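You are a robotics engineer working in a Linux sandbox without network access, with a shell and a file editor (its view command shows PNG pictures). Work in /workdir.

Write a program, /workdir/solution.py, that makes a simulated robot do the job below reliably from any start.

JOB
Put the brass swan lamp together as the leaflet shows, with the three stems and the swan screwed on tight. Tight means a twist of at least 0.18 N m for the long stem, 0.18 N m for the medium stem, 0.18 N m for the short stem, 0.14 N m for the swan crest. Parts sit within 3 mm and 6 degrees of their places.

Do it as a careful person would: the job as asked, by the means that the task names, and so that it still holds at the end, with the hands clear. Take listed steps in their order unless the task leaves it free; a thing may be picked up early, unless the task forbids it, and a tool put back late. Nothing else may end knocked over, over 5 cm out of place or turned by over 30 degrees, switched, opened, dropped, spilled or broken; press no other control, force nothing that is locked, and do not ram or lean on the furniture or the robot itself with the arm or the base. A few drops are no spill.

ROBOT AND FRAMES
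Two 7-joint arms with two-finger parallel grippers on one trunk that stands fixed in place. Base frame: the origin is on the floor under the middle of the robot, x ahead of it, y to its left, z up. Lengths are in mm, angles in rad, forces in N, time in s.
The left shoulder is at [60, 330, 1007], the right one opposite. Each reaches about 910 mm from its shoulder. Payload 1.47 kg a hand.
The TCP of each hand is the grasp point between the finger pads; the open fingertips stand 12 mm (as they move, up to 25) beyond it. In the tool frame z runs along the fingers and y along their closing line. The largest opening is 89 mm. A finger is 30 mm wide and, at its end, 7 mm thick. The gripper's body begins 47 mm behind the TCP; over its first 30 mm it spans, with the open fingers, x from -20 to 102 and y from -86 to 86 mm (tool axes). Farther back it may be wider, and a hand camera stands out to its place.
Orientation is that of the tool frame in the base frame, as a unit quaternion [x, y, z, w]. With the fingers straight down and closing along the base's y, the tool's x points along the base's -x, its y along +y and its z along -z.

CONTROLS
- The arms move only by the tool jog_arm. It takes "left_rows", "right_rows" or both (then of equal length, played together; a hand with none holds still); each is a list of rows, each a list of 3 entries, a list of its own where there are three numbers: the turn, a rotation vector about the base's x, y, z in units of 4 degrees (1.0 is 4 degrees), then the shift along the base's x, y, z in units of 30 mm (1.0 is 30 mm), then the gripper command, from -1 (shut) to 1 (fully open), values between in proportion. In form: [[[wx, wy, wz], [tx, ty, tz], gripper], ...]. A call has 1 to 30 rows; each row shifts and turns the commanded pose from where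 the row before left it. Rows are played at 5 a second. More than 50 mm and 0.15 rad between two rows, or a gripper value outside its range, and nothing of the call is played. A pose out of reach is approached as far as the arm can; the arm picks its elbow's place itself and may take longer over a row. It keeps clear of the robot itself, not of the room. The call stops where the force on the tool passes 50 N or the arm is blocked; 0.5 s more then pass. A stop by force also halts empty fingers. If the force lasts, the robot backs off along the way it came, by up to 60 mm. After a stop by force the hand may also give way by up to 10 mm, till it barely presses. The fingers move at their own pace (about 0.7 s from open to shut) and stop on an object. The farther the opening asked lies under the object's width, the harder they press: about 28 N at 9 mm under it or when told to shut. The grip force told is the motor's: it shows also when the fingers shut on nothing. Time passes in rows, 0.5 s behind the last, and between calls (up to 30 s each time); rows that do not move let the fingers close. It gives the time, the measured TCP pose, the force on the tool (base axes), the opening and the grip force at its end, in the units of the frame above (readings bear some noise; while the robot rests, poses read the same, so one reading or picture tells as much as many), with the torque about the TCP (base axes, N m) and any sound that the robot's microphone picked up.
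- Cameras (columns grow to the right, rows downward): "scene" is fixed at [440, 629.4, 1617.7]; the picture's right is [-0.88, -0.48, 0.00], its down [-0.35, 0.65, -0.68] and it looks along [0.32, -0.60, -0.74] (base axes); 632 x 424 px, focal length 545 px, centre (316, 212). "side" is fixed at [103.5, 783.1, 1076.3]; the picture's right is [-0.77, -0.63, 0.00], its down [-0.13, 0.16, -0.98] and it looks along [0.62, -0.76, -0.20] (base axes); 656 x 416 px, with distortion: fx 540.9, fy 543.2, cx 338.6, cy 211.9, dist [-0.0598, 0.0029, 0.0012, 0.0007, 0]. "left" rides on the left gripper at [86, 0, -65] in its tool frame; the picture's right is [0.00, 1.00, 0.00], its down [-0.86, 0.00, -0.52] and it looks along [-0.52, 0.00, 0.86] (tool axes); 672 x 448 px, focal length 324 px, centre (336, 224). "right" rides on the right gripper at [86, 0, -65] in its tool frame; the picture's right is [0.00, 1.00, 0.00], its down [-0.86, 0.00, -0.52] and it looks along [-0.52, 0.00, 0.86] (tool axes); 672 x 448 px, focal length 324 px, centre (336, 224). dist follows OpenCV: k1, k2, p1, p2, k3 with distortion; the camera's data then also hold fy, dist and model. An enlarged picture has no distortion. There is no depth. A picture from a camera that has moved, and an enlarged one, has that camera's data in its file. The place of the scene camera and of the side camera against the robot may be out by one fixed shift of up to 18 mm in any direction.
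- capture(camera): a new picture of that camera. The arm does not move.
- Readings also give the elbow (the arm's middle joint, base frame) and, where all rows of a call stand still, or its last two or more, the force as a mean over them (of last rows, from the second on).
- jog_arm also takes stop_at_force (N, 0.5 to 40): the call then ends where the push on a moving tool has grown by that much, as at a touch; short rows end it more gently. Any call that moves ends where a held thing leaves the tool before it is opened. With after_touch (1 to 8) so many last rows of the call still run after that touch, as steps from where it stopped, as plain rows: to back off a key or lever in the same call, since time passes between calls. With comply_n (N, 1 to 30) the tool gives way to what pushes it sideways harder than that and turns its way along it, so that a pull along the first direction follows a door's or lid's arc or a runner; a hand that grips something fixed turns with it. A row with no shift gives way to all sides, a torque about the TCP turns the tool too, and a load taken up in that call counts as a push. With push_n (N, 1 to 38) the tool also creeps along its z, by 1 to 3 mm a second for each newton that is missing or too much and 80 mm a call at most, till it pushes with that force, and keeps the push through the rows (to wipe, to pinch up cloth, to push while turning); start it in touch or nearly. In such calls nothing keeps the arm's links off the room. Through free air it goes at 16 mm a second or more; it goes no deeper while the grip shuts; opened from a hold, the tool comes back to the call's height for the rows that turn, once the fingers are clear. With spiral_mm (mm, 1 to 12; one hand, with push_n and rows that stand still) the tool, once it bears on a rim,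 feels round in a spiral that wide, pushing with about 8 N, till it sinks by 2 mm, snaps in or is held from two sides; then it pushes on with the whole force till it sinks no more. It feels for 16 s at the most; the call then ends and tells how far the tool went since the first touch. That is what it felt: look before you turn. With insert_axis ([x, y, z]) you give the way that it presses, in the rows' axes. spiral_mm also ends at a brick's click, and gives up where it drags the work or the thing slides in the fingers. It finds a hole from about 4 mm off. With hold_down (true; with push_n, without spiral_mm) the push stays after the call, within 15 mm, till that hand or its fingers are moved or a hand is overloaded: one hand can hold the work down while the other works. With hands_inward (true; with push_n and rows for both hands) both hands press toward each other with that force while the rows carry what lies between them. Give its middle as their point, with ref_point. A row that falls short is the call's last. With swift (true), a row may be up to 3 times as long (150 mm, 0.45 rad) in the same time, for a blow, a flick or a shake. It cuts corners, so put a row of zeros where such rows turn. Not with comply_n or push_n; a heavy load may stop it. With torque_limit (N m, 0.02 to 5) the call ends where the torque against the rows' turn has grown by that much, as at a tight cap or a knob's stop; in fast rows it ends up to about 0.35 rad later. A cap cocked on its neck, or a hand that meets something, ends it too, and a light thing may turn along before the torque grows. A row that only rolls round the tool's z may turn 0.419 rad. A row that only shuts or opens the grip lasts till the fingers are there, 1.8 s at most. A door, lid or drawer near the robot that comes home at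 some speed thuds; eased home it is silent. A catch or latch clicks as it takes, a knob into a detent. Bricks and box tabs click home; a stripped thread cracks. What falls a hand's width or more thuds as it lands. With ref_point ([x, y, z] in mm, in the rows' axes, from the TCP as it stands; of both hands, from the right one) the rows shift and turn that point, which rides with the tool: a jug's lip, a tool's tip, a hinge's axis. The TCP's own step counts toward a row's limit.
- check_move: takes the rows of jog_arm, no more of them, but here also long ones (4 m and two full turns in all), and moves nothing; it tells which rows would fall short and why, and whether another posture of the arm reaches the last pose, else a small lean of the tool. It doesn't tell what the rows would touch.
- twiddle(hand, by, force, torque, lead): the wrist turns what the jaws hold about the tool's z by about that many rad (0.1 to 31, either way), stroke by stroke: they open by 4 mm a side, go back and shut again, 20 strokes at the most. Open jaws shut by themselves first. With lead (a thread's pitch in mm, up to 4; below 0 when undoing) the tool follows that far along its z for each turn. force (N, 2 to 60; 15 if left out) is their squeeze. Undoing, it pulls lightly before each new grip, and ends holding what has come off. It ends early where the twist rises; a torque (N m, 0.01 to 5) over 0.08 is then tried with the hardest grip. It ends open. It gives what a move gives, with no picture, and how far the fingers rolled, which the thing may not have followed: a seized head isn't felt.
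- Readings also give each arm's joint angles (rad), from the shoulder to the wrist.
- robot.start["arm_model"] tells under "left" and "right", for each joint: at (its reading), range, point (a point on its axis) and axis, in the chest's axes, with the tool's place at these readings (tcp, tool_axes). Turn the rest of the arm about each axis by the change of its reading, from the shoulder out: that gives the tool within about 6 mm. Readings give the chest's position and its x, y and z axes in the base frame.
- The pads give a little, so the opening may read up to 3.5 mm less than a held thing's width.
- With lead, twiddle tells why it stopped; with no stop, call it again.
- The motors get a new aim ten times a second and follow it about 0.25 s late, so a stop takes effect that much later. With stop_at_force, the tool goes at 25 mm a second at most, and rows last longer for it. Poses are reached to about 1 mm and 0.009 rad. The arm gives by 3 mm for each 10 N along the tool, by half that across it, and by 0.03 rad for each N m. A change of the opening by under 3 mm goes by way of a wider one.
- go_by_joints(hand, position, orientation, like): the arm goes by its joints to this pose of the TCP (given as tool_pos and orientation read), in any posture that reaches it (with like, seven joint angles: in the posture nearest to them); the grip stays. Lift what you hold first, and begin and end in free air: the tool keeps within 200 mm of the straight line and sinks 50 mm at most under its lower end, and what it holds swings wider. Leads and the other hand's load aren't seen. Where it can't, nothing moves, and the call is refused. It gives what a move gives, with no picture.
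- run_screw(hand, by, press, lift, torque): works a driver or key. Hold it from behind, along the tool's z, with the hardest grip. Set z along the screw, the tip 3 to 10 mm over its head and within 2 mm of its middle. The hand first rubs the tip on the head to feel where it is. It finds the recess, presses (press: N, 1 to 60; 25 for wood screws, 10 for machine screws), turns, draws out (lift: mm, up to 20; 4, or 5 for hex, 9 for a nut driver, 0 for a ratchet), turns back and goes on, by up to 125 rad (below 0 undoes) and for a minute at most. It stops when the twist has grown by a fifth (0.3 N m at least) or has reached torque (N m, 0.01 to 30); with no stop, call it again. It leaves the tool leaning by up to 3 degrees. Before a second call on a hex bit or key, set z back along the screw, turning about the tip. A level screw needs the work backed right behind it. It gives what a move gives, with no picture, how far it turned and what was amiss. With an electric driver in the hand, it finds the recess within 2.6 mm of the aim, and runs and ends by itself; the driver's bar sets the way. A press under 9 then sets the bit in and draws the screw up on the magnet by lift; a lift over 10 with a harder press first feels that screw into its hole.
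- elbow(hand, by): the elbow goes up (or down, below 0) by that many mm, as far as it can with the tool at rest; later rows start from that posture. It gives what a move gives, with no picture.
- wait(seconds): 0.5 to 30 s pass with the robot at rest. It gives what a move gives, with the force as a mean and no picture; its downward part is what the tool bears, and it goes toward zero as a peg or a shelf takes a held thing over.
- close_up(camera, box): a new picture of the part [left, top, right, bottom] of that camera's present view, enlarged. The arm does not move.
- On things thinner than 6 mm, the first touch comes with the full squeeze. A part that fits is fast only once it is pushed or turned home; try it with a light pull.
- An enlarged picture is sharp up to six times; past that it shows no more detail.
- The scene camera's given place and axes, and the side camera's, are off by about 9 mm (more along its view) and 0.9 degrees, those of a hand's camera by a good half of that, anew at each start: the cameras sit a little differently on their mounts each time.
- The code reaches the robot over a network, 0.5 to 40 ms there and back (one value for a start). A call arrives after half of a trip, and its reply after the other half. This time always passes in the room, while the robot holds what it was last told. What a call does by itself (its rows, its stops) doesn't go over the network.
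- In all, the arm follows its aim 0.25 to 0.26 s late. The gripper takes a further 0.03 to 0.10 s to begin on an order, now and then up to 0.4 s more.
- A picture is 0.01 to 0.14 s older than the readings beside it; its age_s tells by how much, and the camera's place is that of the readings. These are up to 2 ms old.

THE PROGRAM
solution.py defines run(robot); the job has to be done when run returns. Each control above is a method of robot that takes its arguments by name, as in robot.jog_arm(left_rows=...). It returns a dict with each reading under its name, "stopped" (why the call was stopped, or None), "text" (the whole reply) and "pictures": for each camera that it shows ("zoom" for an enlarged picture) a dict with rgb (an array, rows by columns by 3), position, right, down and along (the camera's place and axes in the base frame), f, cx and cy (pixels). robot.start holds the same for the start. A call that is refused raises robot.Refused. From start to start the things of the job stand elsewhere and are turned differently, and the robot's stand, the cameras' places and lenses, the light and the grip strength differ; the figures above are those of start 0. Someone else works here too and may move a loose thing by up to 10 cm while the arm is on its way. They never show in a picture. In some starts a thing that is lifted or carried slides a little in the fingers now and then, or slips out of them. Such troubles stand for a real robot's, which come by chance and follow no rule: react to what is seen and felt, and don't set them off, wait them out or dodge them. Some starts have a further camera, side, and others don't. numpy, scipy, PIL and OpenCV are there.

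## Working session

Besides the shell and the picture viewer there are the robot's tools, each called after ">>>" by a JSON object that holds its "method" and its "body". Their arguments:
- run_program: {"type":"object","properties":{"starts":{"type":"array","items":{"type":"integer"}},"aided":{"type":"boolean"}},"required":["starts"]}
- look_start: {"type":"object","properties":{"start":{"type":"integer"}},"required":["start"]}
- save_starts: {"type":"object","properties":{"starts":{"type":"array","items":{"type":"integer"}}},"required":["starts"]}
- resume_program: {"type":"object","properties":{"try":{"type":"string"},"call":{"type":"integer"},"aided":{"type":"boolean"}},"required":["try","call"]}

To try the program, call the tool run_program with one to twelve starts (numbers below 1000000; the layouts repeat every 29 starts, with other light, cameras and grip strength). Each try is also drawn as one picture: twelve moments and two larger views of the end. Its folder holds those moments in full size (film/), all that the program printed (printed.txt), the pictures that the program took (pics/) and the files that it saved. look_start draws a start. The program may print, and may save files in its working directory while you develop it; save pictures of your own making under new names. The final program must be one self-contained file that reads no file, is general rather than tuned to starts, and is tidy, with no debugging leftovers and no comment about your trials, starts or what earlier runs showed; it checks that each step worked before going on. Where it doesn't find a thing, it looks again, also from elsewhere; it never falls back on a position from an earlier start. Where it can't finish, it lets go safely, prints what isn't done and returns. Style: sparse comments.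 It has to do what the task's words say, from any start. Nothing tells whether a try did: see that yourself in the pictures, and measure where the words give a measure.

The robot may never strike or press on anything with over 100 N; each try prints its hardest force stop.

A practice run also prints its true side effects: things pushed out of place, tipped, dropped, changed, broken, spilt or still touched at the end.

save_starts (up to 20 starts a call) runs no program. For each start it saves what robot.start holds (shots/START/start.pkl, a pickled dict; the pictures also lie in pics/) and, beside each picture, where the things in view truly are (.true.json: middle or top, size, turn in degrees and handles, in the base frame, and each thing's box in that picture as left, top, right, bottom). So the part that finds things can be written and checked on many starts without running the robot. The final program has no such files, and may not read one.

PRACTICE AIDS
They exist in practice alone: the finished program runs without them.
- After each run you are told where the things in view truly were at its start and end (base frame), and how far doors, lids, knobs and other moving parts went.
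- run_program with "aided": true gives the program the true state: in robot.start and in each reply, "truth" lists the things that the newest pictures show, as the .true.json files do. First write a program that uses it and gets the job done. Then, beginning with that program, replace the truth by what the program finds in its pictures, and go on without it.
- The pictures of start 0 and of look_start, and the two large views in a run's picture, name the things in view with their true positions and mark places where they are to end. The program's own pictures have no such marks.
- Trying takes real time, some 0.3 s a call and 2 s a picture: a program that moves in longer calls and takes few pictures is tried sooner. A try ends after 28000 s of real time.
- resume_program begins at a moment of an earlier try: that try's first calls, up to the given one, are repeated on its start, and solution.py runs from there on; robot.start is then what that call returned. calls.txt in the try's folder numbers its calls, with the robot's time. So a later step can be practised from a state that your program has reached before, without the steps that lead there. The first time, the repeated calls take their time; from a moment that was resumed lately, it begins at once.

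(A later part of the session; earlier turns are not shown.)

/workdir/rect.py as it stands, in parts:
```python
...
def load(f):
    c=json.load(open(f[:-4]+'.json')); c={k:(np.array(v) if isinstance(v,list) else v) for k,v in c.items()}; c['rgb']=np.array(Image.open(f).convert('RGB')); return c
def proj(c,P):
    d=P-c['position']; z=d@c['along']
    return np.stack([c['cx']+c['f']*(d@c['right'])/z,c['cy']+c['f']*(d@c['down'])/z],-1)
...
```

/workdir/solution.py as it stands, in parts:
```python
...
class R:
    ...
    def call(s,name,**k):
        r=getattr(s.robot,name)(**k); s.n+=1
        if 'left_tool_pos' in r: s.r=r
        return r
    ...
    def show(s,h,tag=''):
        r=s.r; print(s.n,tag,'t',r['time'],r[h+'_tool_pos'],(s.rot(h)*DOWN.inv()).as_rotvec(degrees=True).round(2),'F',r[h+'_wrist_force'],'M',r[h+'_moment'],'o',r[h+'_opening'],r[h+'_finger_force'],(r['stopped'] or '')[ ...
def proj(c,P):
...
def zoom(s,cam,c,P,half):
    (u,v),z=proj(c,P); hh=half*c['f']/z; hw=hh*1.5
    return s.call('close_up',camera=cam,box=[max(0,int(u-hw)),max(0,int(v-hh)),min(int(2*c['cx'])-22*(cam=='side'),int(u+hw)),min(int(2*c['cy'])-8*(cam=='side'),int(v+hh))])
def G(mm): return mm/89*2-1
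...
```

>>> {"method": "resume_program", "body": {"try": "005_start0", "call": 88, "aided": true}}

```text
start 0: the program ran to its end; ended at 622 s after 194 calls; force stops 0; side effects: none; picture: runs/008_start0/film.png
truly, at the start (base frame, mm): lamp foot middle [559.0, -68.0, 789.0], turned 38.0 degrees; drip dish middle [750.0, 151.0, 767.0], turned -90.0 degrees; lotus collar middle [615.0, 241.0, 764.0], turned -90.0 degrees; five-spout oil bowl middle [744.0, -219.0, 769.0], turned -90.0 degrees; long stem middle [628.0, 104.0, 806.0], turned 76.0 degrees; medium stem middle [707.0, 44.0, 801.0], turned 103.0 degrees; short stem middle [783.0, -303.0, 779.0], turned -90.0 degrees; swan crest middle [550.0, -293.0, 785.0], turned 155.0 degrees; green felt board middle [685.0, -29.0, 753.0], turned -90.0 degrees
truly, at the end (base frame, mm): lamp foot middle [558.0, -68.0, 789.0], turned 38.0 degrees; drip dish middle [559.0, -67.0, 802.0], turned -90.0 degrees; lotus collar middle [558.0, -68.0, 892.0], turned -91.0 degrees; five-spout oil bowl middle [553.0, -65.0, 965.0], turned -122.0 degrees; long stem middle [558.0, -68.0, 859.0], turned 65.0 degrees; medium stem middle [558.0, -68.0, 942.0], turned 131.0 degrees; short stem middle [558.0, -68.0, 999.0], turned -110.0 degrees; swan crest middle [550.0, -293.0, 785.0], turned 155.0 degrees; green felt board middle [685.0, -29.0, 753.0], turned -90.0 degrees
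1, -0.6, 0.3] M [-0.03, 0.02, -0.02] o 0.1 20.1 
    []
   TRUE swan crest [550.0, -293.0, 785.0] 155.0 0 [758.0, 812.0] {}
180 tight t 609.2 [549.1, -218.2, 1046.6] [  2.19   2.66 151.95] F [-0.4, -0.3, -0.1] M [0.01, -0.01, -0.02] o 0.1 20.3 
    []
   TRUE swan crest [550.0, -293.0, 785.0] 155.0 0 [758.0, 812.0] {}
182 tight t 611.1 [549.1, -218.2, 1046.5] [  2.28   2.44 145.42] F [0.6, 0.2, 0.0] M [-0.01, -0.05, -0.03] o 0.1 20.9 
    []
   TRUE swan crest [550.0, -293.0, 785.0] 155.0 0 [758.0, 812.0] {}
184 tw0.3 t 613.1 [549.1, -218.2, 1046.5] [  2.28   2.44 145.42] F [0.0, -0.7, -0.2] M [-0.01, -0.02, -0.01] o 0.1 20.7 the jaws are shut, and hold nothing
    ['fingers rolled: 0.0', 'strokes: 0']
   TRUE lamp foot [558.0, -68.0, 789.0] 38.0 0 [758.0, 820.0] {}
   TRUE short stem [558.0, -68.0, 999.0] -110.0 0 [978.0, 1021.0] {}
   TRUE swan crest [550.0, -293.0, 785.0] 155.0 0 [758.0, 812.0] {}
186 tw0.4 t 615.2 [549.1, -218.2, 1046.5] [  2.28   2.44 145.42] F [0.0, 0.8, -0.7] M [0.01, -0.01, 0.02] o 0.1 20.1 the jaws are shut, and hold nothing
    ['fingers rolled: 0.0', 'strokes: 0']
   TRUE lamp foot [558.0, -68.0, 789.0] 38.0 0 [758.0, 820.0] {}
   TRUE short stem [558.0, -68.0, 999.0] -110.0 0 [978.0, 1021.0] {}
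   TRUE swan crest [550.0, -293.0, 785.0] 155.0 0 [758.0, 812.0] {}
188 tw0.5 t 617.2 [549.1, -218.2, 1046.5] [  2.28   2.44 145.42] F [-0.2, -0.2, 0.0] M [-0.02, 0.03, 0.0] o 0.1 20.9 the jaws are shut, and hold nothing
    ['fingers rolled: 0.0', 'strokes: 0']
   TRUE lamp foot [558.0, -68.0, 789.0] 38.0 0 [758.0, 820.0] {}
   TRUE short stem [558.0, -68.0, 999.0] -110.0 0 [978.0, 1021.0] {}
   TRUE swan crest [550.0, -293.0, 785.0] 155.0 0 [758.0, 812.0] {}
190 tw0.6 t 619.2 [549.1, -218.2, 1046.5] [  2.28   2.44 145.42] F [-0.4, 0.1, 0.4] M [0.0, 0.0, -0.01] o 0.1 20.3 the jaws are shut, and hold nothing
    ['fingers rolled: 0.0', 'strokes: 0']
   TRUE lamp foot [558.0, -68.0, 789.0] 38.0 0 [758.0, 820.0] {}
   TRUE short stem [558.0, -68.0, 999.0] -110.0 0 [978.0, 1021.0] {}
   TRUE swan crest [550.0, -293.0, 785.0] 155.0 0 [758.0, 812.0] {}
192 tw0.8 t 621.2 [549.1, -218.2, 1046.5] [  2.28   2.44 145.42] F [-0.4, -0.4, 0.1] M [0.01, 0.01, 0.03] o 0.1 20.0 the jaws are shut, and hold nothing
    ['fingers rolled: 0.0', 'strokes: 0']
   TRUE lamp foot [558.0, -68.0, 789.0] 38.0 0 [758.0, 820.0] {}
   TRUE short stem [558.0, -68.0, 999.0] -110.0 0 [978.0, 1021.0] {}
   TRUE swan crest [550.0, -293.0, 785.0] 155.0 0 [758.0, 812.0] {}
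```

```bash
cd /workdir && cut -c1-260 runs/008*/printed.txt | sed 's/ {}//; s/\.0\([],] \| \|]\)/\1/g' | head -95
```

```text
left hand would fall short: row 2 (row 2: the arm is stretched; short by 157 mm and 0 rad; no clear posture reaches the last pose from here) ['stopped', 'text', 'left hand would fall short', 'truth', 'pictures']
every row is in reach ['stopped', 'text', 'every row is in reach', 'truth', 'pictures']
9 grip lotus t 228.2 [615, 241, 783.4] [-0.38 -0.13 89.84] F [0.4, 0, -0.7] M [-0.02, 0.01, 0.03] o 47.3 27.9 
16 over t 237.2 [559, -67.7, 935.6] [-0.25 -0.38 89.68] F [0.1, 0, -2.6] M [-0.02, 0.04, -0.03] o 47.3 28.1 
   TRUE lotus collar [559, -67, 916] -90 0 [910, 922]
18 spiral t 256.1 [558.4, -68.8, 911.6] [-0.13 -0.25 89.03] F [-2.1, 3.5, 5.3] M [0.01, 0.11, 0.02] o 47.3 27.5 
    ['the left tool went since the first touch: [-0.5, -0.8, 0]']
   TRUE lamp foot [559, -68, 789] 38 0 [758, 820]
   TRUE lotus collar [559, -68, 892] -91 0 [886, 898]
20 wait t 257.6 [558.4, -68.9, 911.6] [-0.13 -0.25 89.03] F [-4.3, 5, 7] M [0.05, 0.17, 0.01] o 47.3 28.1 
   TRUE lotus collar [559, -68, 892] -91 0 [886, 898]
30 grip medium t 271.5 [707.2, 43.6, 823] [-0.13 -0.13 89.84] F [-0.1, -0.3, -0.2] M [-0.03, -0.06, 0.01] o 27.9 27.4 
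35 over t 277.2 [559, -67.8, 975.9] [ 0.    0.   89.92] F [-0.2, 0.7, -0.8] M [0, 0, 0] o 27.9 27.9 
   TRUE medium stem [559, -67, 954] 103 1 [911, 997]
37 spiral t 283.1 [558.5, -68, 968.1] [-0.13  0.13 90.4 ] F [0.3, -0.2, -0.4] M [0.04, 0.01, -0.03] o 27.9 28.1 stopped in row 3 (left hand): it sank and bears again, or is held from two sides
    ['the left tool went since the first touch: [0, 0, 0]']
   TRUE lamp foot [559, -68, 789] 38 0 [758, 820]
   TRUE medium stem [559, -68, 946] 103 0 [903, 989]
39 wait t 284.6 [558.6, -68, 968.1] [-0.13  0.13 90.4 ] F [-0.7, 0.1, 0.1] M [0.04, 0.04, -0.03] o 27.9 28.4 
   TRUE medium stem [559, -68, 946] 103 0 [903, 989]
43 tw t 350.2 [558.4, -67.7, 964.7] [  0.81   0.12 -30.13] F [-0.1, 0.5, -0.3] M [0.03, -0.04, 0.03] o 42.4 0 
    ['fingers rolled: 17.802', 'strokes: 7']
   TRUE lamp foot [559, -68, 789] 38 0 [758, 820]
   TRUE five-spout oil bowl [744, -219, 769] -90 0 [758, 780]
   TRUE long stem [559, -68, 859] 65 0 [811, 907]
   TRUE medium stem [559, -68, 942] 163 0 [899, 985]
   TRUE short stem [783, -303, 779] -90 0 [758, 801]
55 grip bowl t 366.2 [737.9, -218.7, 790.3] [  0.25   0.25 -89.59] F [-0.2, 0.5, -0.1] M [0.04, -0.03, 0.01] o 26.2 27.7 
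64 over t 377.1 [559, -68.3, 1019.7] [ -0.13   0.13 -90.  ] F [0, 0.1, -2.3] M [0.03, 0.01, -0.01] o 26.2 27.6 
   TRUE five-spout oil bowl [554, -68, 998] -90 0 [987, 1010]
66 spiral t 386.3 [558, -68.3, 986.6] [  0.51   0.38 -89.84] F [0.5, 1, -2.2] M [0.06, -0.05, 0] o 26.2 27.9 stopped in row 3 (right hand): it sank and bears again, or is held from two side
    ['the right tool went since the first touch: [-1.4, -0.5, 0]']
   TRUE lamp foot [559, -68, 789] 38 0 [758, 820]
   TRUE five-spout oil bowl [553, -68, 965] -90 0 [954, 977]
68 wait t 387.9 [558, -68.3, 986.7] [  0.51   0.38 -89.84] F [-0.3, 0.9, -2.1] M [0.04, -0.02, -0.02] o 26.2 27.9 
   TRUE five-spout oil bowl [553, -68, 965] -90 0 [954, 976]
82 grip short t 404.6 [781.3, -303, 804.5] [  0.     0.   -89.51] F [0.4, 0.6, -0.8] M [0.01, 0.03, 0] o 21.6 27.6 
87 over t 411.8 [559.3, -67.8, 1033.7] [  0.     0.   -89.84] F [0.6, -0.4, -1.8] M [-0.03, -0.03, -0.03] o 21.6 27.6 
   TRUE short stem [560, -68, 1009] -90 2 [987, 1031]
89 spiral t 419 [558.2, -67.5, 1027.4] [ -0.25   0.   -90.32] F [3.3, 1.3, -0.5] M [-0.01, 0.11, 0] o 21.3 27.7 stopped in row 3 (right hand): it sank and bears again, or is held from two side
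    ['the right tool went since the first touch: [-0.6, 0, -2.9]']
   TRUE lamp foot [558, -68, 789] 38 0 [758, 820]
   TRUE short stem [558, -68, 1003] -91 0 [981, 1024]
91 wait t 420.5 [558.2, -67.5, 1027.4] [ -0.25   0.   -90.32] F [2.7, 2.2, 0.2] M [0.01, 0.03, 0] o 21.3 27.6 
   TRUE short stem [558, -68, 1003] -91 0 [981, 1024]
95 tw t 484 [558.3, -67.9, 1023.6] [ 0.49 -0.85 68.97] F [-0.7, 0.4, 0.7] M [-0.01, 0.01, -0.01] o 32.2 0 
    ['fingers rolled: 19.199', 'strokes: 7']
   TRUE lamp foot [558, -68, 789] 38 0 [758, 820]
   TRUE five-spout oil bowl [553, -65, 965] -122 0 [954, 976]
   TRUE long stem [558, -68, 859] 65 0 [811, 907]
   TRUE medium stem [558, -68, 942] 131 0 [899, 985]
   TRUE short stem [558, -68, 999] -110 0 [978, 1021]
106 grip swan t 492.9 [549.8, -212.8, 1027.4] [ 2.53 -0.69 17.02] F [0.7, 0.5, 0.2] M [-0.02, -0.01, 0.04] o 0 22.5 
115 over t 499.5 [549.6, -216.8, 1046.7] [ 2.53 -0.81 16.57] F [0.1, -0.2, -0.2] M [0.01, 0, 0.02] o 0 22.3 
   TRUE swan crest [550, -293, 785] 155 0 [758, 812]
117 spiral t 512 [549.6, -216.9, 1046.5] [ 2.53 -0.81 16.57] F [0.2, -0.3, 0.4] M [-0.02, 0.02, -0.02] o 0 22.4 
    []
   TRUE lamp foot [558, -68, 789] 38 0 [758, 820]
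   TRUE swan crest [550, -293, 785] 155 0 [758, 812]
119 wait t 513.5 [549.6, -216.9, 1046.5] [ 2.53 -0.81 16.57] F [0.4, 0.1, 0.1] M [-0.02, 0.01, -0.01] o 0 22.8 
   TRUE swan crest [550, -293, 785] 155 0 [758, 812]
124 stroke t 520 [549.2, -218.1, 1046.4] [ 2.53 -0.81 16.57] F [-0.3, -0.6, 0.4] M [0, -0.01, -0.01] o 0.1 21.3 
    []
   TRUE swan crest [550, -293, 785] 155 0 [758, 812]
129 stroke t 528.9 [549.3, -218.8, 1046.9] [ 2.53 -0.69 16.68] F [0.9, -0.4, 1.1] M [0.02, 0.03, 0.01] o 0 21.3 
    []
   TRUE swan crest [550, -293, 785] 155 0 [758, 812]
134 stroke t 538.1 [549.1, -217.8, 1046.6] [ 2.65 -0.58 16.45] F [0.4, -0.4, -0.6] M [-0.02, -0.02, -0.03] o 0 21 
    []
   TRUE swan crest [550, -293, 785] 155 0 [758, 812]
139 stroke t 547 [549.9, -218.2, 1046.7] [ 2.53 -0.69 16.79] F [1.2, 0, -0.2] M [0.01, 0.05, -0.01] o 0.1 20.3 
    []
   TRUE swan crest [550, -293, 785] 155 0 [758, 812]
144 stroke t 556 [549.4, -218.5, 1047.5] [ 2.53 -0.58 16.57] F [-0.1, 0, 0.5] M [0.04, 0, 0.01] o 0 21.2 
    []
   TRUE swan crest [550, -293, 785] 155 0 [758, 812]
149 stroke t 564.9 [549.7, -218.4, 1047.2] [ 2.76 -0.69 16.45] F [0.1, 0.3, -1.2] M [0.02, 0.02, -0.02] o 0 20.7 
    []
   TRUE swan crest [550, -293, 785] 155 0 [758, 812]
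154 stroke t 573.9 [549.4, -218.3, 1046.3] [ 2.65 -0.69 16.57] F [-0.5, -0.2, 0.5] M [0.03, 0.02, 0.03] o 0 15.4 
    []
   TRUE swan crest [550, -293, 785] 155 0 [758, 812]
159 stroke t 583.1 [549.6, -218.5, 1045.3] [ 2.65 -0.58 16.68] F [-0.3, 0, -1.1] M [0, -0.01, 0] o 0.1 20.9 
    []
   TRUE swan crest [550, -293, 785] 155 0 [758, 812]
164 stroke t 592.1 [549.2, -218.6, 1046.7] [ 2.65 -0.58 16.68] F [0.1, -0.3, 0.5] M [-0.03, 0.03, -0.02] o 0 15.9 
    []
   TRUE swan crest [550, -293, 785] 155 0 [758, 812]
168 tight t 597.8 [549.2, -218.1, 1046.6] [  -1.53   -3.41 -169.63] F [0.3, 0.4, -0.4] M [0.03, 0, 0.01] o 0.1 20.6 
    []
   TRUE swan crest [550, -293, 785] 155 0 [758, 812]
170 tight t 599.7 [549.1, -218.2, 1046.5] [  -1.94   -3.52 -176.06] F [-0.5, 0.1, 0.2] M [0.03, -0.02, 0.01] o 0.1 20.1 
    []
   TRUE swan crest [550, -293, 785] 155 0 [758, 812]
172 tight t 601.6 [549, -218.3, 1046.5] [  1.95   3.37 177.32] F [-0.9, 0, 0.1] M [0.01, 0.03, 0] o 0.1 20.8 
```

```bash
cd /workdir && python3 - <<'EOF'
import json,glob,pickle,cv2
import numpy as np
from PIL import Image
from rect import proj
from scipy.spatial.transform import Rotation as Rot
tiles=[]
for s in range(32):
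    d=pickle.load(open(f'shots/{s}/start.pkl','rb'))
    T={}
    for f in glob.glob(f'shots/{s}/pics/*.true.json'):
        for t in json.load(open(f))['things']: T[t['name']]=t
    if 'green felt board' not in T: continue
    for h in ('left','right'):
        c=d['pictures'][h]; im=cv2.GaussianBlur(c['rgb'],(0,0),0.7).astype(float)+4
        u=np.log(im[...,0]/im[...,1]); v=np.log(im[...,1]/im[...,2])
        def samp(P):
            q=proj(c,P).round().astype(int); ok=(q[:,0]>=0)&(q[:,0]<im.shape[1])&(q[:,1]>=0)&(q[:,1]<im.shape[0]*0.64); q=q[ok]
            return np.c_[u[q[:,1],q[:,0]],v[q[:,1],q[:,0]],im[q[:,1],q[:,0],1]]
        b=np.array(T['green felt board']['centre']); rng=np.random.default_rng(0)
        F=samp(b+[0,0,5]+rng.uniform(-1,1,(3000,3))*[130,400,0]); W=samp(b+[-195,0,-13]+rng.uniform(-1,1,(1000,3))*[8,200,0])
        R=Rot.from_quat(d[h+'_orientation'])
        if h=='left' and s<20: print(s,im.shape,c['f'],R.inv().apply(c['position']-d[h+'_tool_pos']).round(1),R.inv().apply(c['along']).round(2),'felt',np.median(F,0).round(2),'wood',np.median(W,0).round(2))
        if s%2==0 and h=='right':
            H,_,_=np.histogram2d(v.ravel(),u.ravel(),bins=(300,200),range=((-0.3,2.2),(-0.7,1.0)))
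            t=cv2.applyColorMap((np.log1p(H)/np.log(300)*255).clip(0,255).astype(np.uint8),cv2.COLORMAP_INFERNO)[...,::-1].copy()
            t[36,:]=90; t[:,82]=90; t[156,:]=60; t[:,141]=60
            tiles.append(t)
Image.fromarray(np.vstack([np.hstack(tiles[:8]),np.hstack(tiles[8:16])])).save('tmp/a.png')
EOF
```

```text
0 (448, 672, 3) 324.2 [ 86.9   0.1 -65.2] [-0.52 -0.    0.86] felt [-0.12  0.26 78.  ] wood [ 0.42  0.39 79.  ]
1 (448, 672, 3) 324.2 [ 86.9   0.1 -65.4] [-0.52  0.    0.86] felt [-0.14  0.24 87.  ] wood [ 0.42  0.43 85.  ]
2 (448, 672, 3) 324.2 [ 85.5  -0.1 -64.9] [-0.52  0.    0.86] felt [-0.2   0.18 89.  ] wood [ 0.15  0.2  85.  ]
3 (448, 672, 3) 324.2 [ 85.8  -0.6 -65.1] [-0.52  0.    0.86] felt [-0.17  0.22 81.  ] wood [ 0.39  0.39 77.  ]
4 (448, 672, 3) 324.2 [ 86.    0.6 -65.2] [-0.52  0.    0.86] felt [-0.19  0.22 89.  ] wood [7.00e-02 1.80e-01 1.21e+02]
5 (448, 672, 3) 324.2 [ 85.9  -0.7 -65.1] [-0.52 -0.    0.86] felt [-0.17  0.23 96.  ] wood [ 0.34  0.32 93.  ]
6 (448, 672, 3) 324.2 [ 86.3  -0.2 -65.1] [-0.52 -0.    0.86] felt [-0.18  0.21 70.  ] wood [ 0.38  0.36 69.  ]
7 (448, 672, 3) 324.2 [ 86.8  -0.8 -65.1] [-0.52 -0.    0.86] felt [-0.19  0.24 70.  ] wood [ 0.36  0.37 65.  ]
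8 (448, 672, 3) 324.2 [ 86.8   0.3 -65.2] [-0.52 -0.    0.86] felt [-0.16  0.22 90.  ] wood [ 0.37  0.34 89.  ]
9 (448, 672, 3) 324.2 [ 85.9  -0.6 -64.7] [-0.52 -0.    0.86] felt [-0.21  0.19 96.  ] wood [ 0.31  0.3  81.  ]
10 (448, 672, 3) 324.2 [ 86.2  -0.4 -65.1] [-0.52  0.    0.86] felt [-0.16  0.26 71.  ] wood [ 0.31  0.37 56.  ]
11 (448, 672, 3) 324.2 [ 87.    0.7 -65.2] [-0.52 -0.    0.86] felt [-0.18  0.23 88.  ] wood [ 0.27  0.29 73.  ]
12 (448, 672, 3) 324.2 [ 86.2  -0.7 -65.1] [-0.52 -0.    0.86] felt [-0.19  0.23 94.  ] wood [ 0.35  0.36 92.  ]
13 (448, 672, 3) 324.2 [ 86.7   0.4 -65. ] [-0.52 -0.    0.86] felt [-0.2   0.17 80.  ] wood [9.00e-02 1.30e-01 1.01e+02]
14 (448, 672, 3) 324.2 [ 85.8   0.1 -65.2] [-0.52 -0.    0.86] felt [-0.17  0.22 91.  ] wood [ 0.39  0.36 92.  ]
15 (448, 672, 3) 324.2 [ 86.   -0.2 -65.1] [-0.52 -0.    0.86] felt [-0.12  0.26 92.  ] wood [ 0.41  0.38 96.  ]
16 (448, 672, 3) 324.2 [ 85.7  -0.1 -65.1] [-0.52  0.    0.86] felt [-0.2  0.2 81. ] wood [8.00e-02 1.60e-01 1.07e+02]
17 (448, 672, 3) 324.2 [ 86.6   0.5 -65.2] [-0.52 -0.    0.86] felt [-0.16  0.24 74.  ] wood [ 0.41  0.42 64.  ]
18 (448, 672, 3) 324.2 [ 86.1  -0.6 -65.5] [-0.52 -0.    0.86] felt [-0.18  0.21 78.  ] wood [ 0.37  0.34 69.  ]
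19 (448, 672, 3) 324.2 [ 86.7   0.2 -65.2] [-0.52  0.    0.85] felt [-0.17  0.25 93.  ] wood [ 0.36  0.39 85.  ]
```

View /workdir/tmp/a.png

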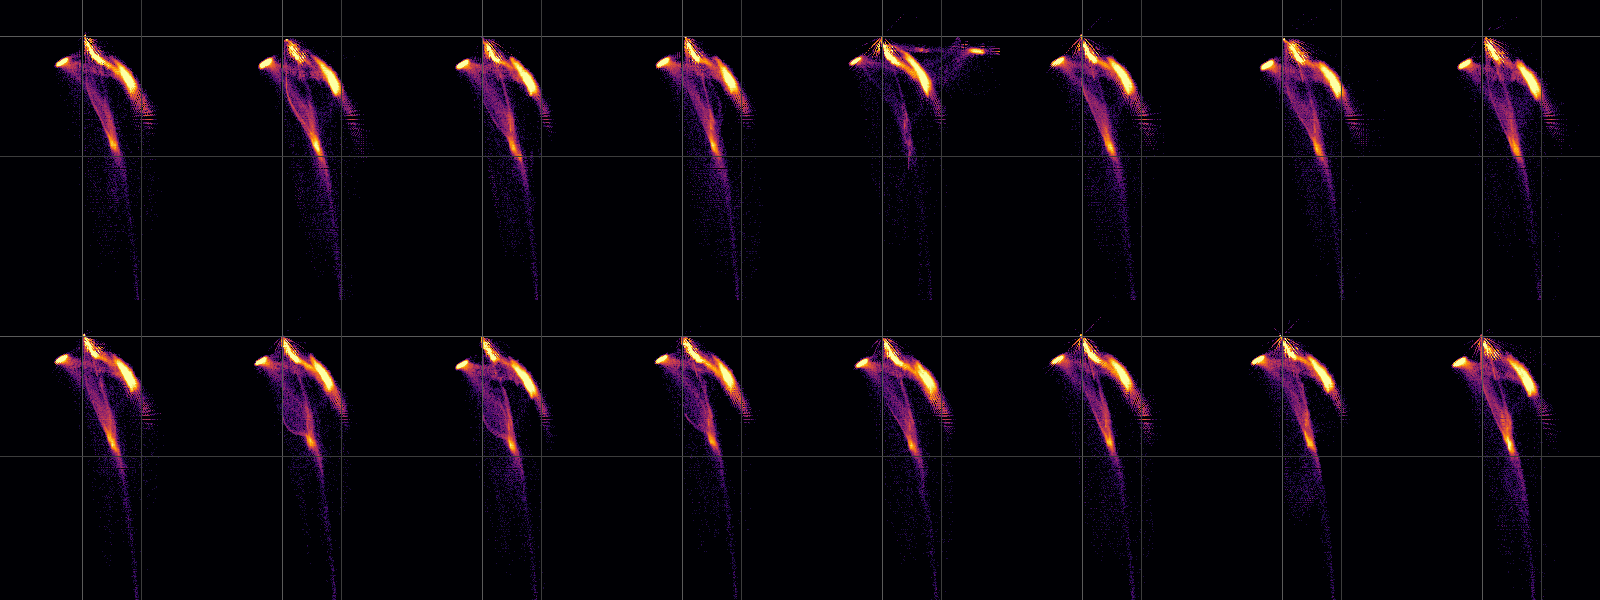

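```bash
mkdir -p /workdir/src && cd /workdir && cat > src/a_models.py <<'EOF'
"""Assembles the brass swan lamp.

The hand cameras are calibrated on the parts themselves. Parts are found by
fitting their outlines, set on the stud below by sight and feel, and screwed
down to a measured twist. Lengths are in mm, angles in rad.
"""
import itertools

import cv2
import numpy as np
from scipy.optimize import least_squares
from scipy.spatial.transform import Rotation

UP = np.array([0.0, 0.0, 1.0])
TURN = 2 * np.pi

FOOT, DISH, LONG, COLLAR = "lamp foot", "drip dish", "long stem", "lotus collar"
MEDIUM, BOWL, SHORT, SWAN = "medium stem", "oil bowl", "short stem", "swan crest"
ORDER = [FOOT, DISH, LONG, COLLAR, MEDIUM, BOWL, SHORT, SWAN]

STUD_RADIUS, HOLE_RADIUS = 3.65, 4.25
PITCH, THREAD_DEPTH = 1.25, 5.0


class Trouble(Exception):
    """A step did not work; the scene has to be looked at again."""


# ---------------------------------------------------------------- geometry

def norm(v):
    return float(np.linalg.norm(v))


def unit(v):
    return np.asarray(v, float) / max(norm(v), 1e-9)


def wrap(angle, period=TURN):
    return (angle + period / 2) % period - period / 2


def rotation(vector):
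    return Rotation.from_rotvec(vector).as_matrix()


def rotvec(matrix):
    return Rotation.from_matrix(matrix).as_rotvec()


def heading(angle):
    return np.array([np.cos(angle), np.sin(angle), 0.0])


def bearing(v):
    return float(np.arctan2(v[1], v[0]))


def swing(a, b):
    """Rotation vector of the shortest turn from unit vector a to b."""
    axis = np.cross(a, b)
    return unit(axis) * np.arctan2(norm(axis), a @ b)


class Pose:
    def __init__(self, pos, rot=None):
        self.pos = np.array(pos, float)
        self.rot = np.eye(3) if rot is None else rot

    def __matmul__(self, other):
        return Pose(self.apply(other.pos), self.rot @ other.rot)

    def apply(self, points):
        return np.asarray(points, float) @ self.rot.T + self.pos

    def inverse(self):
        return Pose(-self.pos @ self.rot, self.rot.T)

    def shifted(self, by):
        return Pose(self.pos + by, self.rot)

    @property
    def tilt(self):
        return norm(swing(UP, self.rot[:, 2]))


# ---------------------------------------------------------------- the parts

def ring(radius, z, count=48):
    a = np.arange(count) * TURN / count
    radius *= 1 + (np.pi / count) ** 2 / 3
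    return np.c_[radius * np.cos(a), radius * np.sin(a), np.full(count, float(z))]


def turned(*profiles, count=48):
    """One convex piece for each convex list of (radius, height)."""
    return [np.vstack([ring(r, z, count) for r, z in profile]) for profile in profiles]


def stud(low, high):
    return turned([(STUD_RADIUS, low), (STUD_RADIUS, high - 1.8), (2.7, high)], count=24)


def ball(centre, radii, count=8):
    a = np.linspace(0.1, np.pi - 0.1, count)
    return np.vstack([ring(np.sin(b), np.cos(b), 2 * count) for b in a]) * radii + centre


def around(piece, times):
    return [piece @ rotation(UP * TURN * k / times).T for k in range(times)]


def swan_pieces():
    neck = [(11, 26, 3.8), (16, 33, 3.5), (13, 45, 3.2), (17, 49, 3.6), (27, 43, 0.4)]
    tail = [[(-8, 27), (-22, 38), (-24, 46), (-8, 36)], [(-8, 30), (-20, 42), (-20, 53), (-8, 40)],
            [(-8, 30), (-17, 46), (-11, 54), (-8, 42)], [(-8, 30), (-10, 46), (-3, 46), (-3, 30)]]
    joints = [ball([x, 0, z], r, 6) for x, z, r in neck]
    return (turned([(13.5, 0), (13.5, 12), (7, 16)]) + [ball([0, 0, 23], [15, 8, 9], 12)]
            + [np.vstack(pair) for pair in zip(joints, joints[1:])]
            + [np.array([(x, y, z) for x, z in feather for y in (-2.0, 2.0)]) for feather in tail])


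class Shape:
    """A part in its own frame: the origin is the middle of its underside."""

    def __init__(self, pieces, rise, width, band, hole=False, screwed=False):
        self.pieces = pieces
        self.rise = rise          # height of the face that carries the next part
        self.width = width        # diameter of the band that the fingers hold
        self.band = band          # that band's lower and upper height
        self.hole = ring(HOLE_RADIUS, rise, 40) if hole else None
        self.screwed = screwed
        corners = np.vstack(pieces)
        self.height = corners[:, 2].max()
        self.radius = np.hypot(corners[:, 0], corners[:, 1]).max()
        self.middle = UP * self.height / 2
        inner = [p + (p.mean(0) - p) * [k, k, m] for p in pieces for k in (0, .25, .5, .75) for m in (k, 1)]
        cloud = np.vstack(inner)
        self.cloud = cloud[np.unique(np.round(cloud / 5), axis=0, return_index=True)[1]]


SHAPES = {
    FOOT: Shape(turned([(69, 0), (70, 1), (70, 4), (62, 10)], [(44, 19), (21, 31)],
                       [(19, 31), (20.5, 33), (19, 35)], count=96)
                + turned([(62, 10), (43, 19)]) + stud(35, 62), 35, 7.3, (35, 54)),
    DISH: Shape(turned([(46, 0), (53, 3), (58, 8.5), (58, 9)], count=96)
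                + turned([(13, 2), (13, 17), (12, 18)]), 18, 26, (2.5, 18), hole=True),
    LONG: Shape(turned([(17, 0), (17, 12), (11, 15)], [(11, 15), (10, 21)],
                       [(10, 21), (15.3, 29), (17.1, 35.5), (14.5, 44), (9.5, 52)], [(9.5, 52), (9, 60)],
                       [(9, 60), (15, 64), (15, 75)]) + stud(75, 96), 75, 30, (64, 75), screwed=True),
    COLLAR: Shape(turned([(23.5, 0), (23.5, 9), (8, 12)], count=24)
                  + around(turned([(9, 0), (9, 9)], count=24)[0] + [16, 0, 0], 12), 12, 48, (0, 9), hole=True),
    MEDIUM: Shape(turned([(14, 0), (14, 12), (9, 15)], [(9, 15), (8, 24)], [(8, 24), (12.5, 29), (8, 34)],
                         [(8, 34), (8, 42)], [(8, 42), (14, 46), (14, 55)]) + stud(55, 86),
                  55, 28, (46, 55), screwed=True),
    BOWL: Shape(turned([(24, 0), (35, 5), (45, 16)], count=60) + turned([(13, 4), (13, 21), (12, 22)])
                + around(np.array([(0, -56, 17), (11, -43.5, 16), (-11, -43.5, 16), (0, -36, 5)], float), 5),
                22, 26, (5.5, 22), hole=True),
    SHORT: Shape(turned([(13, 0), (13, 12), (8, 15)], [(8, 15), (7, 22)], [(7, 22), (11, 26), (11, 34)])
                 + stud(34, 43), 34, 22, (26, 34), screwed=True),
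    SWAN: Shape(swan_pieces(), 54, 27, (0, 12), screwed=True),
}


def finger_reach(opening):
    """How far the fingertips stand beyond the TCP."""
    return float(np.interp(opening, [0, 20, 35, 50, 70, 89], [24.6, 25.1, 24.5, 22.9, 18.5, 12.1]))


def hand_boxes(opening):
    """The hand as boxes (low corner, high corner) in the tool frame; the first six are the fingers."""
    half, tip = opening / 2, finger_reach(opening)
    boxes = []
    for wide, thick, back, front in ((15, 7.5, tip - 13, tip), (15, 15, tip - 40, tip - 11), (19, 42, -60, tip - 34)):
        boxes += [[(-wide, half, back), (wide, half + thick, front)],
                  [(-wide, -half - thick, back), (wide, -half, front)]]
    boxes += [[(-20, -62, -80), (20, 62, -47)], [(-40, -55, -150), (40, 55, -77)],
              [(66, -18, -88), (103, 18, -47)], [(30, -8, -118), (80, 8, -66)],
              [(-68, -25, -170), (0, 25, -115)], [(-46, -46, -300), (46, 46, -150)]]
    return np.array(boxes, float)


def box_corners(boxes):
    pick = np.array(list(itertools.product((0, 1), repeat=3)))
    return boxes[:, pick, np.arange(3)]

EOF
cat > src/c_arm.py <<'EOF'

# ---------------------------------------------------------------- the arms

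WIDE_OPEN = 89.0
WRIST_BACK, WRIST_ASIDE, UPPER_ARM, FOREARM, ARM_REACH = 247.0, 76.0, 298.0, 351.0, 637.0
POINT_DOWN = np.diag([-1.0, 1.0, -1.0])


def tool_axes(yaw, lean=(0.0, 0.0)):
    """Fingers down, the camera looking toward yaw, then leant along a level vector."""
    return rotation([lean[1], -lean[0], 0]) @ rotation(UP * yaw) @ POINT_DOWN


def yaw_and_lean(rot):
    turn = swing(-UP, rot[:, 2])
    return bearing(-(rotation(-turn) @ rot)[:, 0]), np.array([-turn[1], turn[0]])


class Link:
    """The robot with its latest readings."""

    def __init__(self, robot):
        self.robot = robot
        self.state = robot.start

    def call(self, control, **arguments):
        try:
            reply = getattr(self.robot, control)(**arguments)
        except self.robot.Refused as refusal:
            raise Trouble(f"{control} was refused: {refusal}")
        if "left_tool_pos" in reply:
            self.state = reply
        return reply


class Arm:
    def __init__(self, link, name):
        self.link, self.name = link, name
        self.side = 1 if name == "left" else -1
        start = link.robot.start
        self.shoulder = np.add(start["chest position"], start["arm_model"][name]["point"][0])
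        self.lens = start["pictures"][name]
        self.camera = self.pose.inverse() @ camera_pose(self.lens)
        self.mount = Pose(np.zeros(3))
        self.asked = WIDE_OPEN
        self.load = None          # (name, pose in the tool frame) of the held part

    def reading(self, key):
        return self.link.state[f"{self.name}_{key}"]

    @property
    def pose(self):
        return Pose(self.reading("tool_pos"), Rotation.from_quat(self.reading("orientation")).as_matrix())

    @property
    def opening(self):
        return self.reading("opening")

    def outward(self, pose):
        return bearing(pose.apply(-UP * WRIST_BACK) - self.shoulder)

    def roll(self, pose):
        """The last joint's angle from the gap in its range, 0 to a full turn."""
        return (yaw_and_lean(pose.rot)[0] - self.outward(pose)) % TURN

    def roll_now(self):
        joint = np.pi + self.side * self.reading("joint angles")[6]
        return joint + wrap(self.roll(self.pose) - joint)

    def upright(self, pos, roll):
        return Pose(pos, tool_axes(bearing(pos - self.shoulder) + roll))

    def wrist(self, pose):
        aside = rotation(swing(-UP, pose.rot[:, 2])) @ heading(self.outward(pose))
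        return pose.apply(-UP * WRIST_BACK) - WRIST_ASIDE * aside

    def elbow(self, wrist):
        span = wrist - self.shoulder
        along = np.clip((UPPER_ARM ** 2 - FOREARM ** 2 + span @ span) / (2 * norm(span)), -UPPER_ARM, UPPER_ARM)
        span = unit(span)
        return self.shoulder + along * span + np.sqrt(UPPER_ARM ** 2 - along ** 2) * unit(UP - span * span[2])

    def spans(self, pose):
        span = self.wrist(pose) - self.shoulder
        return norm(span) < ARM_REACH and norm(span[:2]) > 130

    def reaches(self, pose):
        return self.spans(pose) and abs(self.roll(pose) - np.pi) < np.pi - 0.45

    def line(self, start, goal, roll, step, turn=0.135):
        """Poses from start to goal that keep the last joint within its range."""
        (yaw, lean), (_, end_lean) = yaw_and_lean(start.rot), yaw_and_lean(goal.rot)
        spin = self.roll(goal) - roll + wrap(self.outward(goal) - self.outward(start))
        shift = goal.pos - start.pos
        count = int(max(norm(shift) / step, np.hypot(spin, norm(end_lean - lean)) / turn)) + 1
        return [Pose(start.pos + shift * t, tool_axes(yaw + spin * t, lean + (end_lean - lean) * t))
                for t in np.arange(1, count + 1) / count]

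    def rows(self, poses):
        chain = [self.pose] + list(poses)
        return [[(np.degrees(rotvec(b.rot @ a.rot.T)) / 4).tolist(), ((b.pos - a.pos) / 30).tolist(),
                 2 * self.asked / WIDE_OPEN - 1] for a, b in zip(chain, chain[1:])]

    def jog(self, poses, **options):
        """Plays the poses and returns why the arm stopped, if it did."""
        rows = self.rows(poses)
        for first in range(0, len(rows), 30):
            reply = self.link.call("jog_arm", **{f"{self.name}_rows": rows[first:first + 30]}, **options)
            if reply["stopped"]:
                return reply["stopped"]
        return None

    def follow(self, poses):
        stopped = self.jog(poses)
        self.check_load()
        if stopped:
            raise Trouble(stopped)
        miss = self.pose.inverse() @ poses[-1]
        if norm(miss.pos) > 8 or norm(rotvec(miss.rot)) > 0.06:
            raise Trouble(f"the {self.name} arm fell short")

    def move(self, goal, step=40):
        self.follow(self.line(self.pose, goal, self.roll_now(), step))

    def settle(self, goal, tolerance=0.5):
        for _ in range(6):
            miss = goal.pos - self.pose.pos
            if norm(miss[:2]) < tolerance and abs(miss[2]) < 1 and norm(rotvec(goal.rot @ self.pose.rot.T)) < 0.012:
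                return
            self.move(goal)

    def slide(self, shift, step=4.0, **options):
        count = int(norm(shift) / step) + 1
        return self.jog([self.pose.shifted(shift * (k + 1) / count) for k in range(count)], **options)

    def fingers(self, opening):
        self.asked = float(opening)
        self.jog([self.pose])

    def check_load(self):
        if self.load and (self.opening < 0.6 * SHAPES[self.load[0]].width or self.reading("finger_force") < 8):
            name, self.load = self.load[0], None
            raise Trouble(f"the {name} left the fingers")

    def view_from(self, pose):
        """What the camera would frame with the tool at this pose."""
        return Camera(pose @ self.camera @ self.mount, self.lens)

    def look(self, points=None):
        """A picture from this hand, enlarged on the points if there are any."""
        size = np.array(self.lens["rgb"].shape[1::-1])
        low, high = np.zeros(2), size
        if points is not None:
            pixels = self.view_from(self.pose).project(points)
            margin = 10 + 0.1 * np.ptp(pixels, axis=0).max()
            low, high = np.clip(pixels.min(0) - margin, 0, size - 40), np.clip(pixels.max(0) + margin, 40, size)
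        if ((high - low) / size).max() > 0.85:
            picture = self.link.call("capture", camera=self.name)["pictures"][self.name]
        else:
            box = [int(v) for v in (*low, *high)]
            picture = self.link.call("close_up", camera=self.name, box=box)["pictures"]["zoom"]
        return View(picture, self.mount, self.pose.apply(box_corners(hand_boxes(self.opening)[:6])))

EOF
cat > src/b_vision.py <<'EOF'

# ---------------------------------------------------------------- vision

def camera_pose(picture):
    axes = np.array([picture["right"], picture["down"], picture["along"]], float).T
    return Pose(picture["position"], Rotation.from_matrix(axes).as_matrix())


def sample(image, pixels, outside=0.0):
    grid = np.clip(pixels, -9999, 9999).astype(np.float32).reshape(-1, pixels.shape[-2], 2)
    values = cv2.remap(image, grid, None, cv2.INTER_LINEAR, borderValue=outside)
    return values.reshape(pixels.shape[:-1] + image.shape[2:])


def paint(canvas, pixels):
    hull = cv2.convexHull(np.round(np.clip(pixels, -2e4, 2e4) * 16).astype(np.int32))
    cv2.fillConvexPoly(canvas, hull, 1, shift=4)


class Camera:
    def __init__(self, pose, lens):
        self.pose, self.f = pose, lens["f"]
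        self.centre = np.array([lens["cx"], lens["cy"]]) - 0.5
        self.size = np.array(lens["rgb"].shape[1::-1])

    def depth(self, points):
        return np.maximum((points - self.pose.pos) @ self.pose.rot[:, 2], 5.0)

    def project(self, points):
        local = (points - self.pose.pos) @ self.pose.rot
        return self.centre + self.f * local[..., :2] / np.maximum(local[..., 2:], 5.0)


class View(Camera):
    """A picture with its colours sorted and the robot's own solids blanked out."""

    def __init__(self, picture, mount, solids):
        self.given, self.solids = camera_pose(picture), solids
        super().__init__(self.given, picture)
        self.rgb = cv2.GaussianBlur(np.float32(picture["rgb"]), (0, 0), 0.6)
        red, green, blue = np.moveaxis(np.log(self.rgb + 4), 2, 0)
        warm, yellow = red - green, green - blue
        lit = np.clip((self.rgb[..., 1] - 12) / 12, 0, 1)
        glint = np.clip((self.rgb[..., 0] - 215) / 40, 0, 1)
        score = np.minimum(yellow - 1.1 * warm - 0.2, yellow - 0.42 + 0.7 * np.clip(warm + 0.1, 0, 0.2))
        self.brass = np.clip(0.5 + (score + 0.45 * glint) / 0.2, 0, 1) * lit
        self.felt = np.float32((warm < -0.04) & (yellow < 0.42))
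        self.wood = np.float32((warm > 0.08) & (score < -0.05))
        self.remount(mount)

    def remount(self, mount):
        self.pose = self.given @ mount
        self.open = 1 - self.cover(self.solids, 2 + self.f / 150)

    def cover(self, solids, grow):
        canvas = np.zeros(self.rgb.shape[:2], np.uint8)
        for solid in solids:
            paint(canvas, self.project(solid))
        return np.float32(cv2.dilate(canvas, np.ones((2 * int(grow) + 1,) * 2, np.uint8)))


def outline(view, pieces, count=220):
    """Points on the silhouette of convex pieces, with outward normals in the picture."""
    flat = [view.project(piece) for piece in pieces]
    every = np.vstack(flat)
    low, extent = every.min(0), np.ptp(every, axis=0).max()
    scale = 380 / extent
    canvas = np.zeros((400, 400), np.uint8)
    points, normals = [], []
    for piece, pixels in zip(pieces, flat):
        paint(canvas, (pixels - low) * scale + 10)
        hull = cv2.convexHull(np.float32(pixels), returnPoints=False)[:, 0]
        after = np.append(hull[1:], hull[0])
        edges = pixels[after] - pixels[hull]
        lengths = np.hypot(edges[:, 0], edges[:, 1]) + 1e-9
        ends = np.cumsum(lengths)
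        marks = np.arange(0.0, ends[-1], 3.2 * extent / count)
        k = np.searchsorted(ends, marks)
        back = ((ends[k] - marks) / lengths[k])[:, None]
        points.append(piece[hull[k]] * back + piece[after[k]] * (1 - back))
        normals.append(edges[k, ::-1] * [1, -1] / lengths[k, None])
    points, normals = np.vstack(points), np.vstack(normals)
    probe = np.clip(np.round((view.project(points) - low) * scale + 10 + 2.2 * normals), 0, 399).astype(int)
    outer = canvas[probe[:, 1], probe[:, 0]] == 0
    return points[outer], normals[outer]


def hole_outline(view, rim):
    pixels = view.project(rim)
    along = np.roll(pixels, -1, 0) - np.roll(pixels, 1, 0)
    normals = along[:, ::-1] * [1, -1] / (np.hypot(along[:, 0], along[:, 1])[:, None] + 1e-9)
    return rim, normals * np.sign(np.sum(normals * (pixels - pixels.mean(0))))


def find_edges(view, points, normals, reach, hole=False):
    """For the points in sight: themselves, their normals in space, the way (mm) to an edge, its strength."""
    pixels = view.project(points)
    seen = sample(view.open, pixels) > 0.99
    points, normals, pixels = points[seen], normals[seen], pixels[seen]
    if len(points) == 0:
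        return points, points, np.zeros(0), np.zeros(0)
    per_mm = view.f / view.depth(points)
    step = np.maximum(reach * per_mm / 12, 0.4)
    ticks = np.arange(-16, 17)
    tracks = pixels[:, None] + normals[:, None] * (step[:, None] * ticks)[..., None]
    colours = sample(view.rgb, tracks)
    level = -np.log(colours[..., 1] + 12) if hole else sample(view.brass, tracks)
    sums = np.cumsum(level, axis=1)
    drop = (2 * sums[:, 4:-4] - level[:, 4:-4] - sums[:, :-8] + level[:, :-8] - sums[:, 8:]) / 4
    clear = sample(view.open, tracks) > 0.99
    drop *= clear[:, :-8] & clear[:, 8:]
    rows = np.arange(len(points))[:, None]
    best = np.argmax(drop * (1 - 0.5 * (ticks[4:-4] / 12) ** 2), axis=1)[:, None]
    near = best + 4 + np.arange(-3, 4)
    slope = np.sum((colours[rows, near + 1] - colours[rows, near - 1]) ** 2, axis=2) ** 1.5 + 1e-6
    way = np.sum(slope * ticks[near], axis=1) / slope.sum(1) * step / per_mm
    tangent = -np.sum(normals * (pixels - view.centre), axis=1) / view.f
    return points, np.c_[normals, tangent] @ view.pose.rot.T, way, np.clip(drop[rows, best][:, 0] * 3 - 0.6, 0, 1)


def fit(views, shape, guess, reaches=(5, 3, 2, 1.2, 0.8), slack=(20, 20, 20, 0.3, 0.3, 0.5), axes=np.eye(3)):
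    """Fits a shape's outline to the views. Returns its pose and the share of the outline found.

    slack is how far the pose may differ from the guess, along and about the axes.
    """
    pose, support = guess, 0.0
    stiffness = np.kron(np.eye(2), axes.T) / np.array(slack)[:, None]
    for reach in reaches:
        pivot = pose.apply(shape.middle)
        pieces = [pose.apply(piece) for piece in shape.pieces]
        found, grains = [], []
        for view in views:
            grain = view.depth(pivot) / view.f
            found.append(find_edges(view, *outline(view, pieces), reach))
            if shape.hole is not None and reach < 2.5 and grain < 0.5:
                found.append(find_edges(view, *hole_outline(view, pose.apply(shape.hole)), reach, hole=True))
            grains += [grain] * (sum(len(edges[0]) for edges in found) - len(grains))
        points, normals, way, strength = (np.concatenate(column) for column in zip(*found))
        if len(points) < 25:
            return guess, 0.0
        grains = np.array(grains)
        slopes = np.c_[normals, np.cross(points - pivot, normals)]
        drift = np.r_[pivot - guess.apply(shape.middle), rotvec(pose.rot @ guess.rot.T)]
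        prior = stiffness.T @ stiffness
        change = np.zeros(6)
        for softness in (0.6, 0.3, 0.15):
            spread = np.maximum(softness * reach, 0.5 * grains)
            weight = strength / (1 + ((way - slopes @ change) / spread) ** 2) / (0.5 + grains + reach / 4) ** 2
            change = np.linalg.solve((slopes.T * weight) @ slopes + prior, (slopes.T * weight) @ way - prior @ drift)
        rot = rotation(change[3:]) @ pose.rot
        pose = Pose(pivot + change[:3] - rot @ shape.middle, rot)
        support = float(np.mean((np.abs(way - slopes @ change) < 0.4 + 0.6 * grains) & (strength > 0.3)))
    return pose, support

EOF
cat > build.sh <<'EOF'
#!/bin/bash
# usage: build.sh [extra files...]
cd /workdir; cat src/[a-e]_*.py "$@" > solution.py; cat src/[a-e]_*.py > core.py; python3 -m py_compile solution.py
EOF
chmod +x build.sh
cat > t_survey.py <<'EOF'
import pickle
SURVEY=[((480,200,1020),50,(0.3,0.0)),((540,130,1050),90,(0,0)),((570,260,960),90,(0.4,-0.2)),((620,230,1050),180,(0,0)),((540,170,960),-90,(0,0.4)),((540,400,1050),-90,(0,0))]
def run(robot):
    link=Link(robot); arms=[Arm(link,'left'),Arm(link,'right')]; log=[]; T={}
    oc=link.call
    def call(c,**k):
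        r=oc(c,**k)
        for t in r.get('truth',[]): T[t['name']]=t
        if r['pictures']:
            a=arms[k['camera']=='right']; log.append(dict(tag=tag,h=a.name,pic=list(r['pictures'].values())[0],pos=a.pose.pos,rot=a.pose.rot,opening=a.opening,truth=dict(T)))
        return r
    link.call=call; tag='survey'
    for t in robot.start['truth']: T[t['name']]=t
    for a in arms: log.append(dict(tag=tag,h=a.name,pic=a.lens,pos=a.pose.pos,rot=a.pose.rot,opening=a.opening,truth=dict(T)))
    def park(a):
        y=-a.side*1.15; a.move(Pose([370,a.side*450,1060],tool_axes(y,0.5*heading(y)))); print('park',a.reading('joint angles'),round(a.roll_now(),2))
    park(arms[1])
    for a in arms:
        a.asked=4.
        for p,y,l in SURVEY[::a.side]:
            P=Pose([p[0],a.side*p[1],p[2]],tool_axes(np.radians(y)*a.side,(l[0],l[1]*a.side)))
            try: a.move(P)
            except Trouble as e: print(e)
            if robot.start['left_tool_pos'][0]==425.3: print(a.reaches(P),a.reading('joint angles'),round(a.roll_now(),2))
            a.look()
        park(a)
    if robot.start['left_tool_pos'][0]==425.3:
        a=arms[1]; a.asked=89.
        for a,n,azs in ((arms[1],'swan crest',(65,-115)),(arms[1],'five-spout oil bowl',(50,)),(arms[1],'lamp foot',(55,)),(arms[1],'short stem',(50,)),(arms[0],'drip dish',(-60,)),(arms[0],'lotus collar',(-70,)),(arms[0],'long stem',(-50,)),(arms[0],'medium stem',(-65,))):
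            a.asked=89.; tag='side '+n; C=np.array(T[n]['centre'])-[6*('bowl' in n),0,0]; sz=np.array(T[n]['size'])
            pts=np.vstack([ring(sz[0]/2,-sz[2]/2),ring(sz[0]/2,sz[2]/2)])+C
            for az in np.radians(azs):
                R=tool_axes(az,0.8*heading(az)); cam=C-heading(az)*230; cam[2]=825
                P=Pose(cam-R@a.camera.pos,R)
                a.move(P.shifted(UP*130)); a.move(P); a.look(pts); a.move(P.shifted(UP*130))
            tag='top '+n
            for r in (np.pi/2,np.pi*1.5):
                d=(C-a.shoulder)[:2]; p=a.shoulder[:2]+unit(d)*min(norm(d),690)
                a.move(a.upright(np.r_[p,920],r)); a.look(pts)
            park(a)
    pickle.dump(log,open('log.pkl','wb'))
EOF
./build.sh t_survey.py
```

```text
(no output)
```

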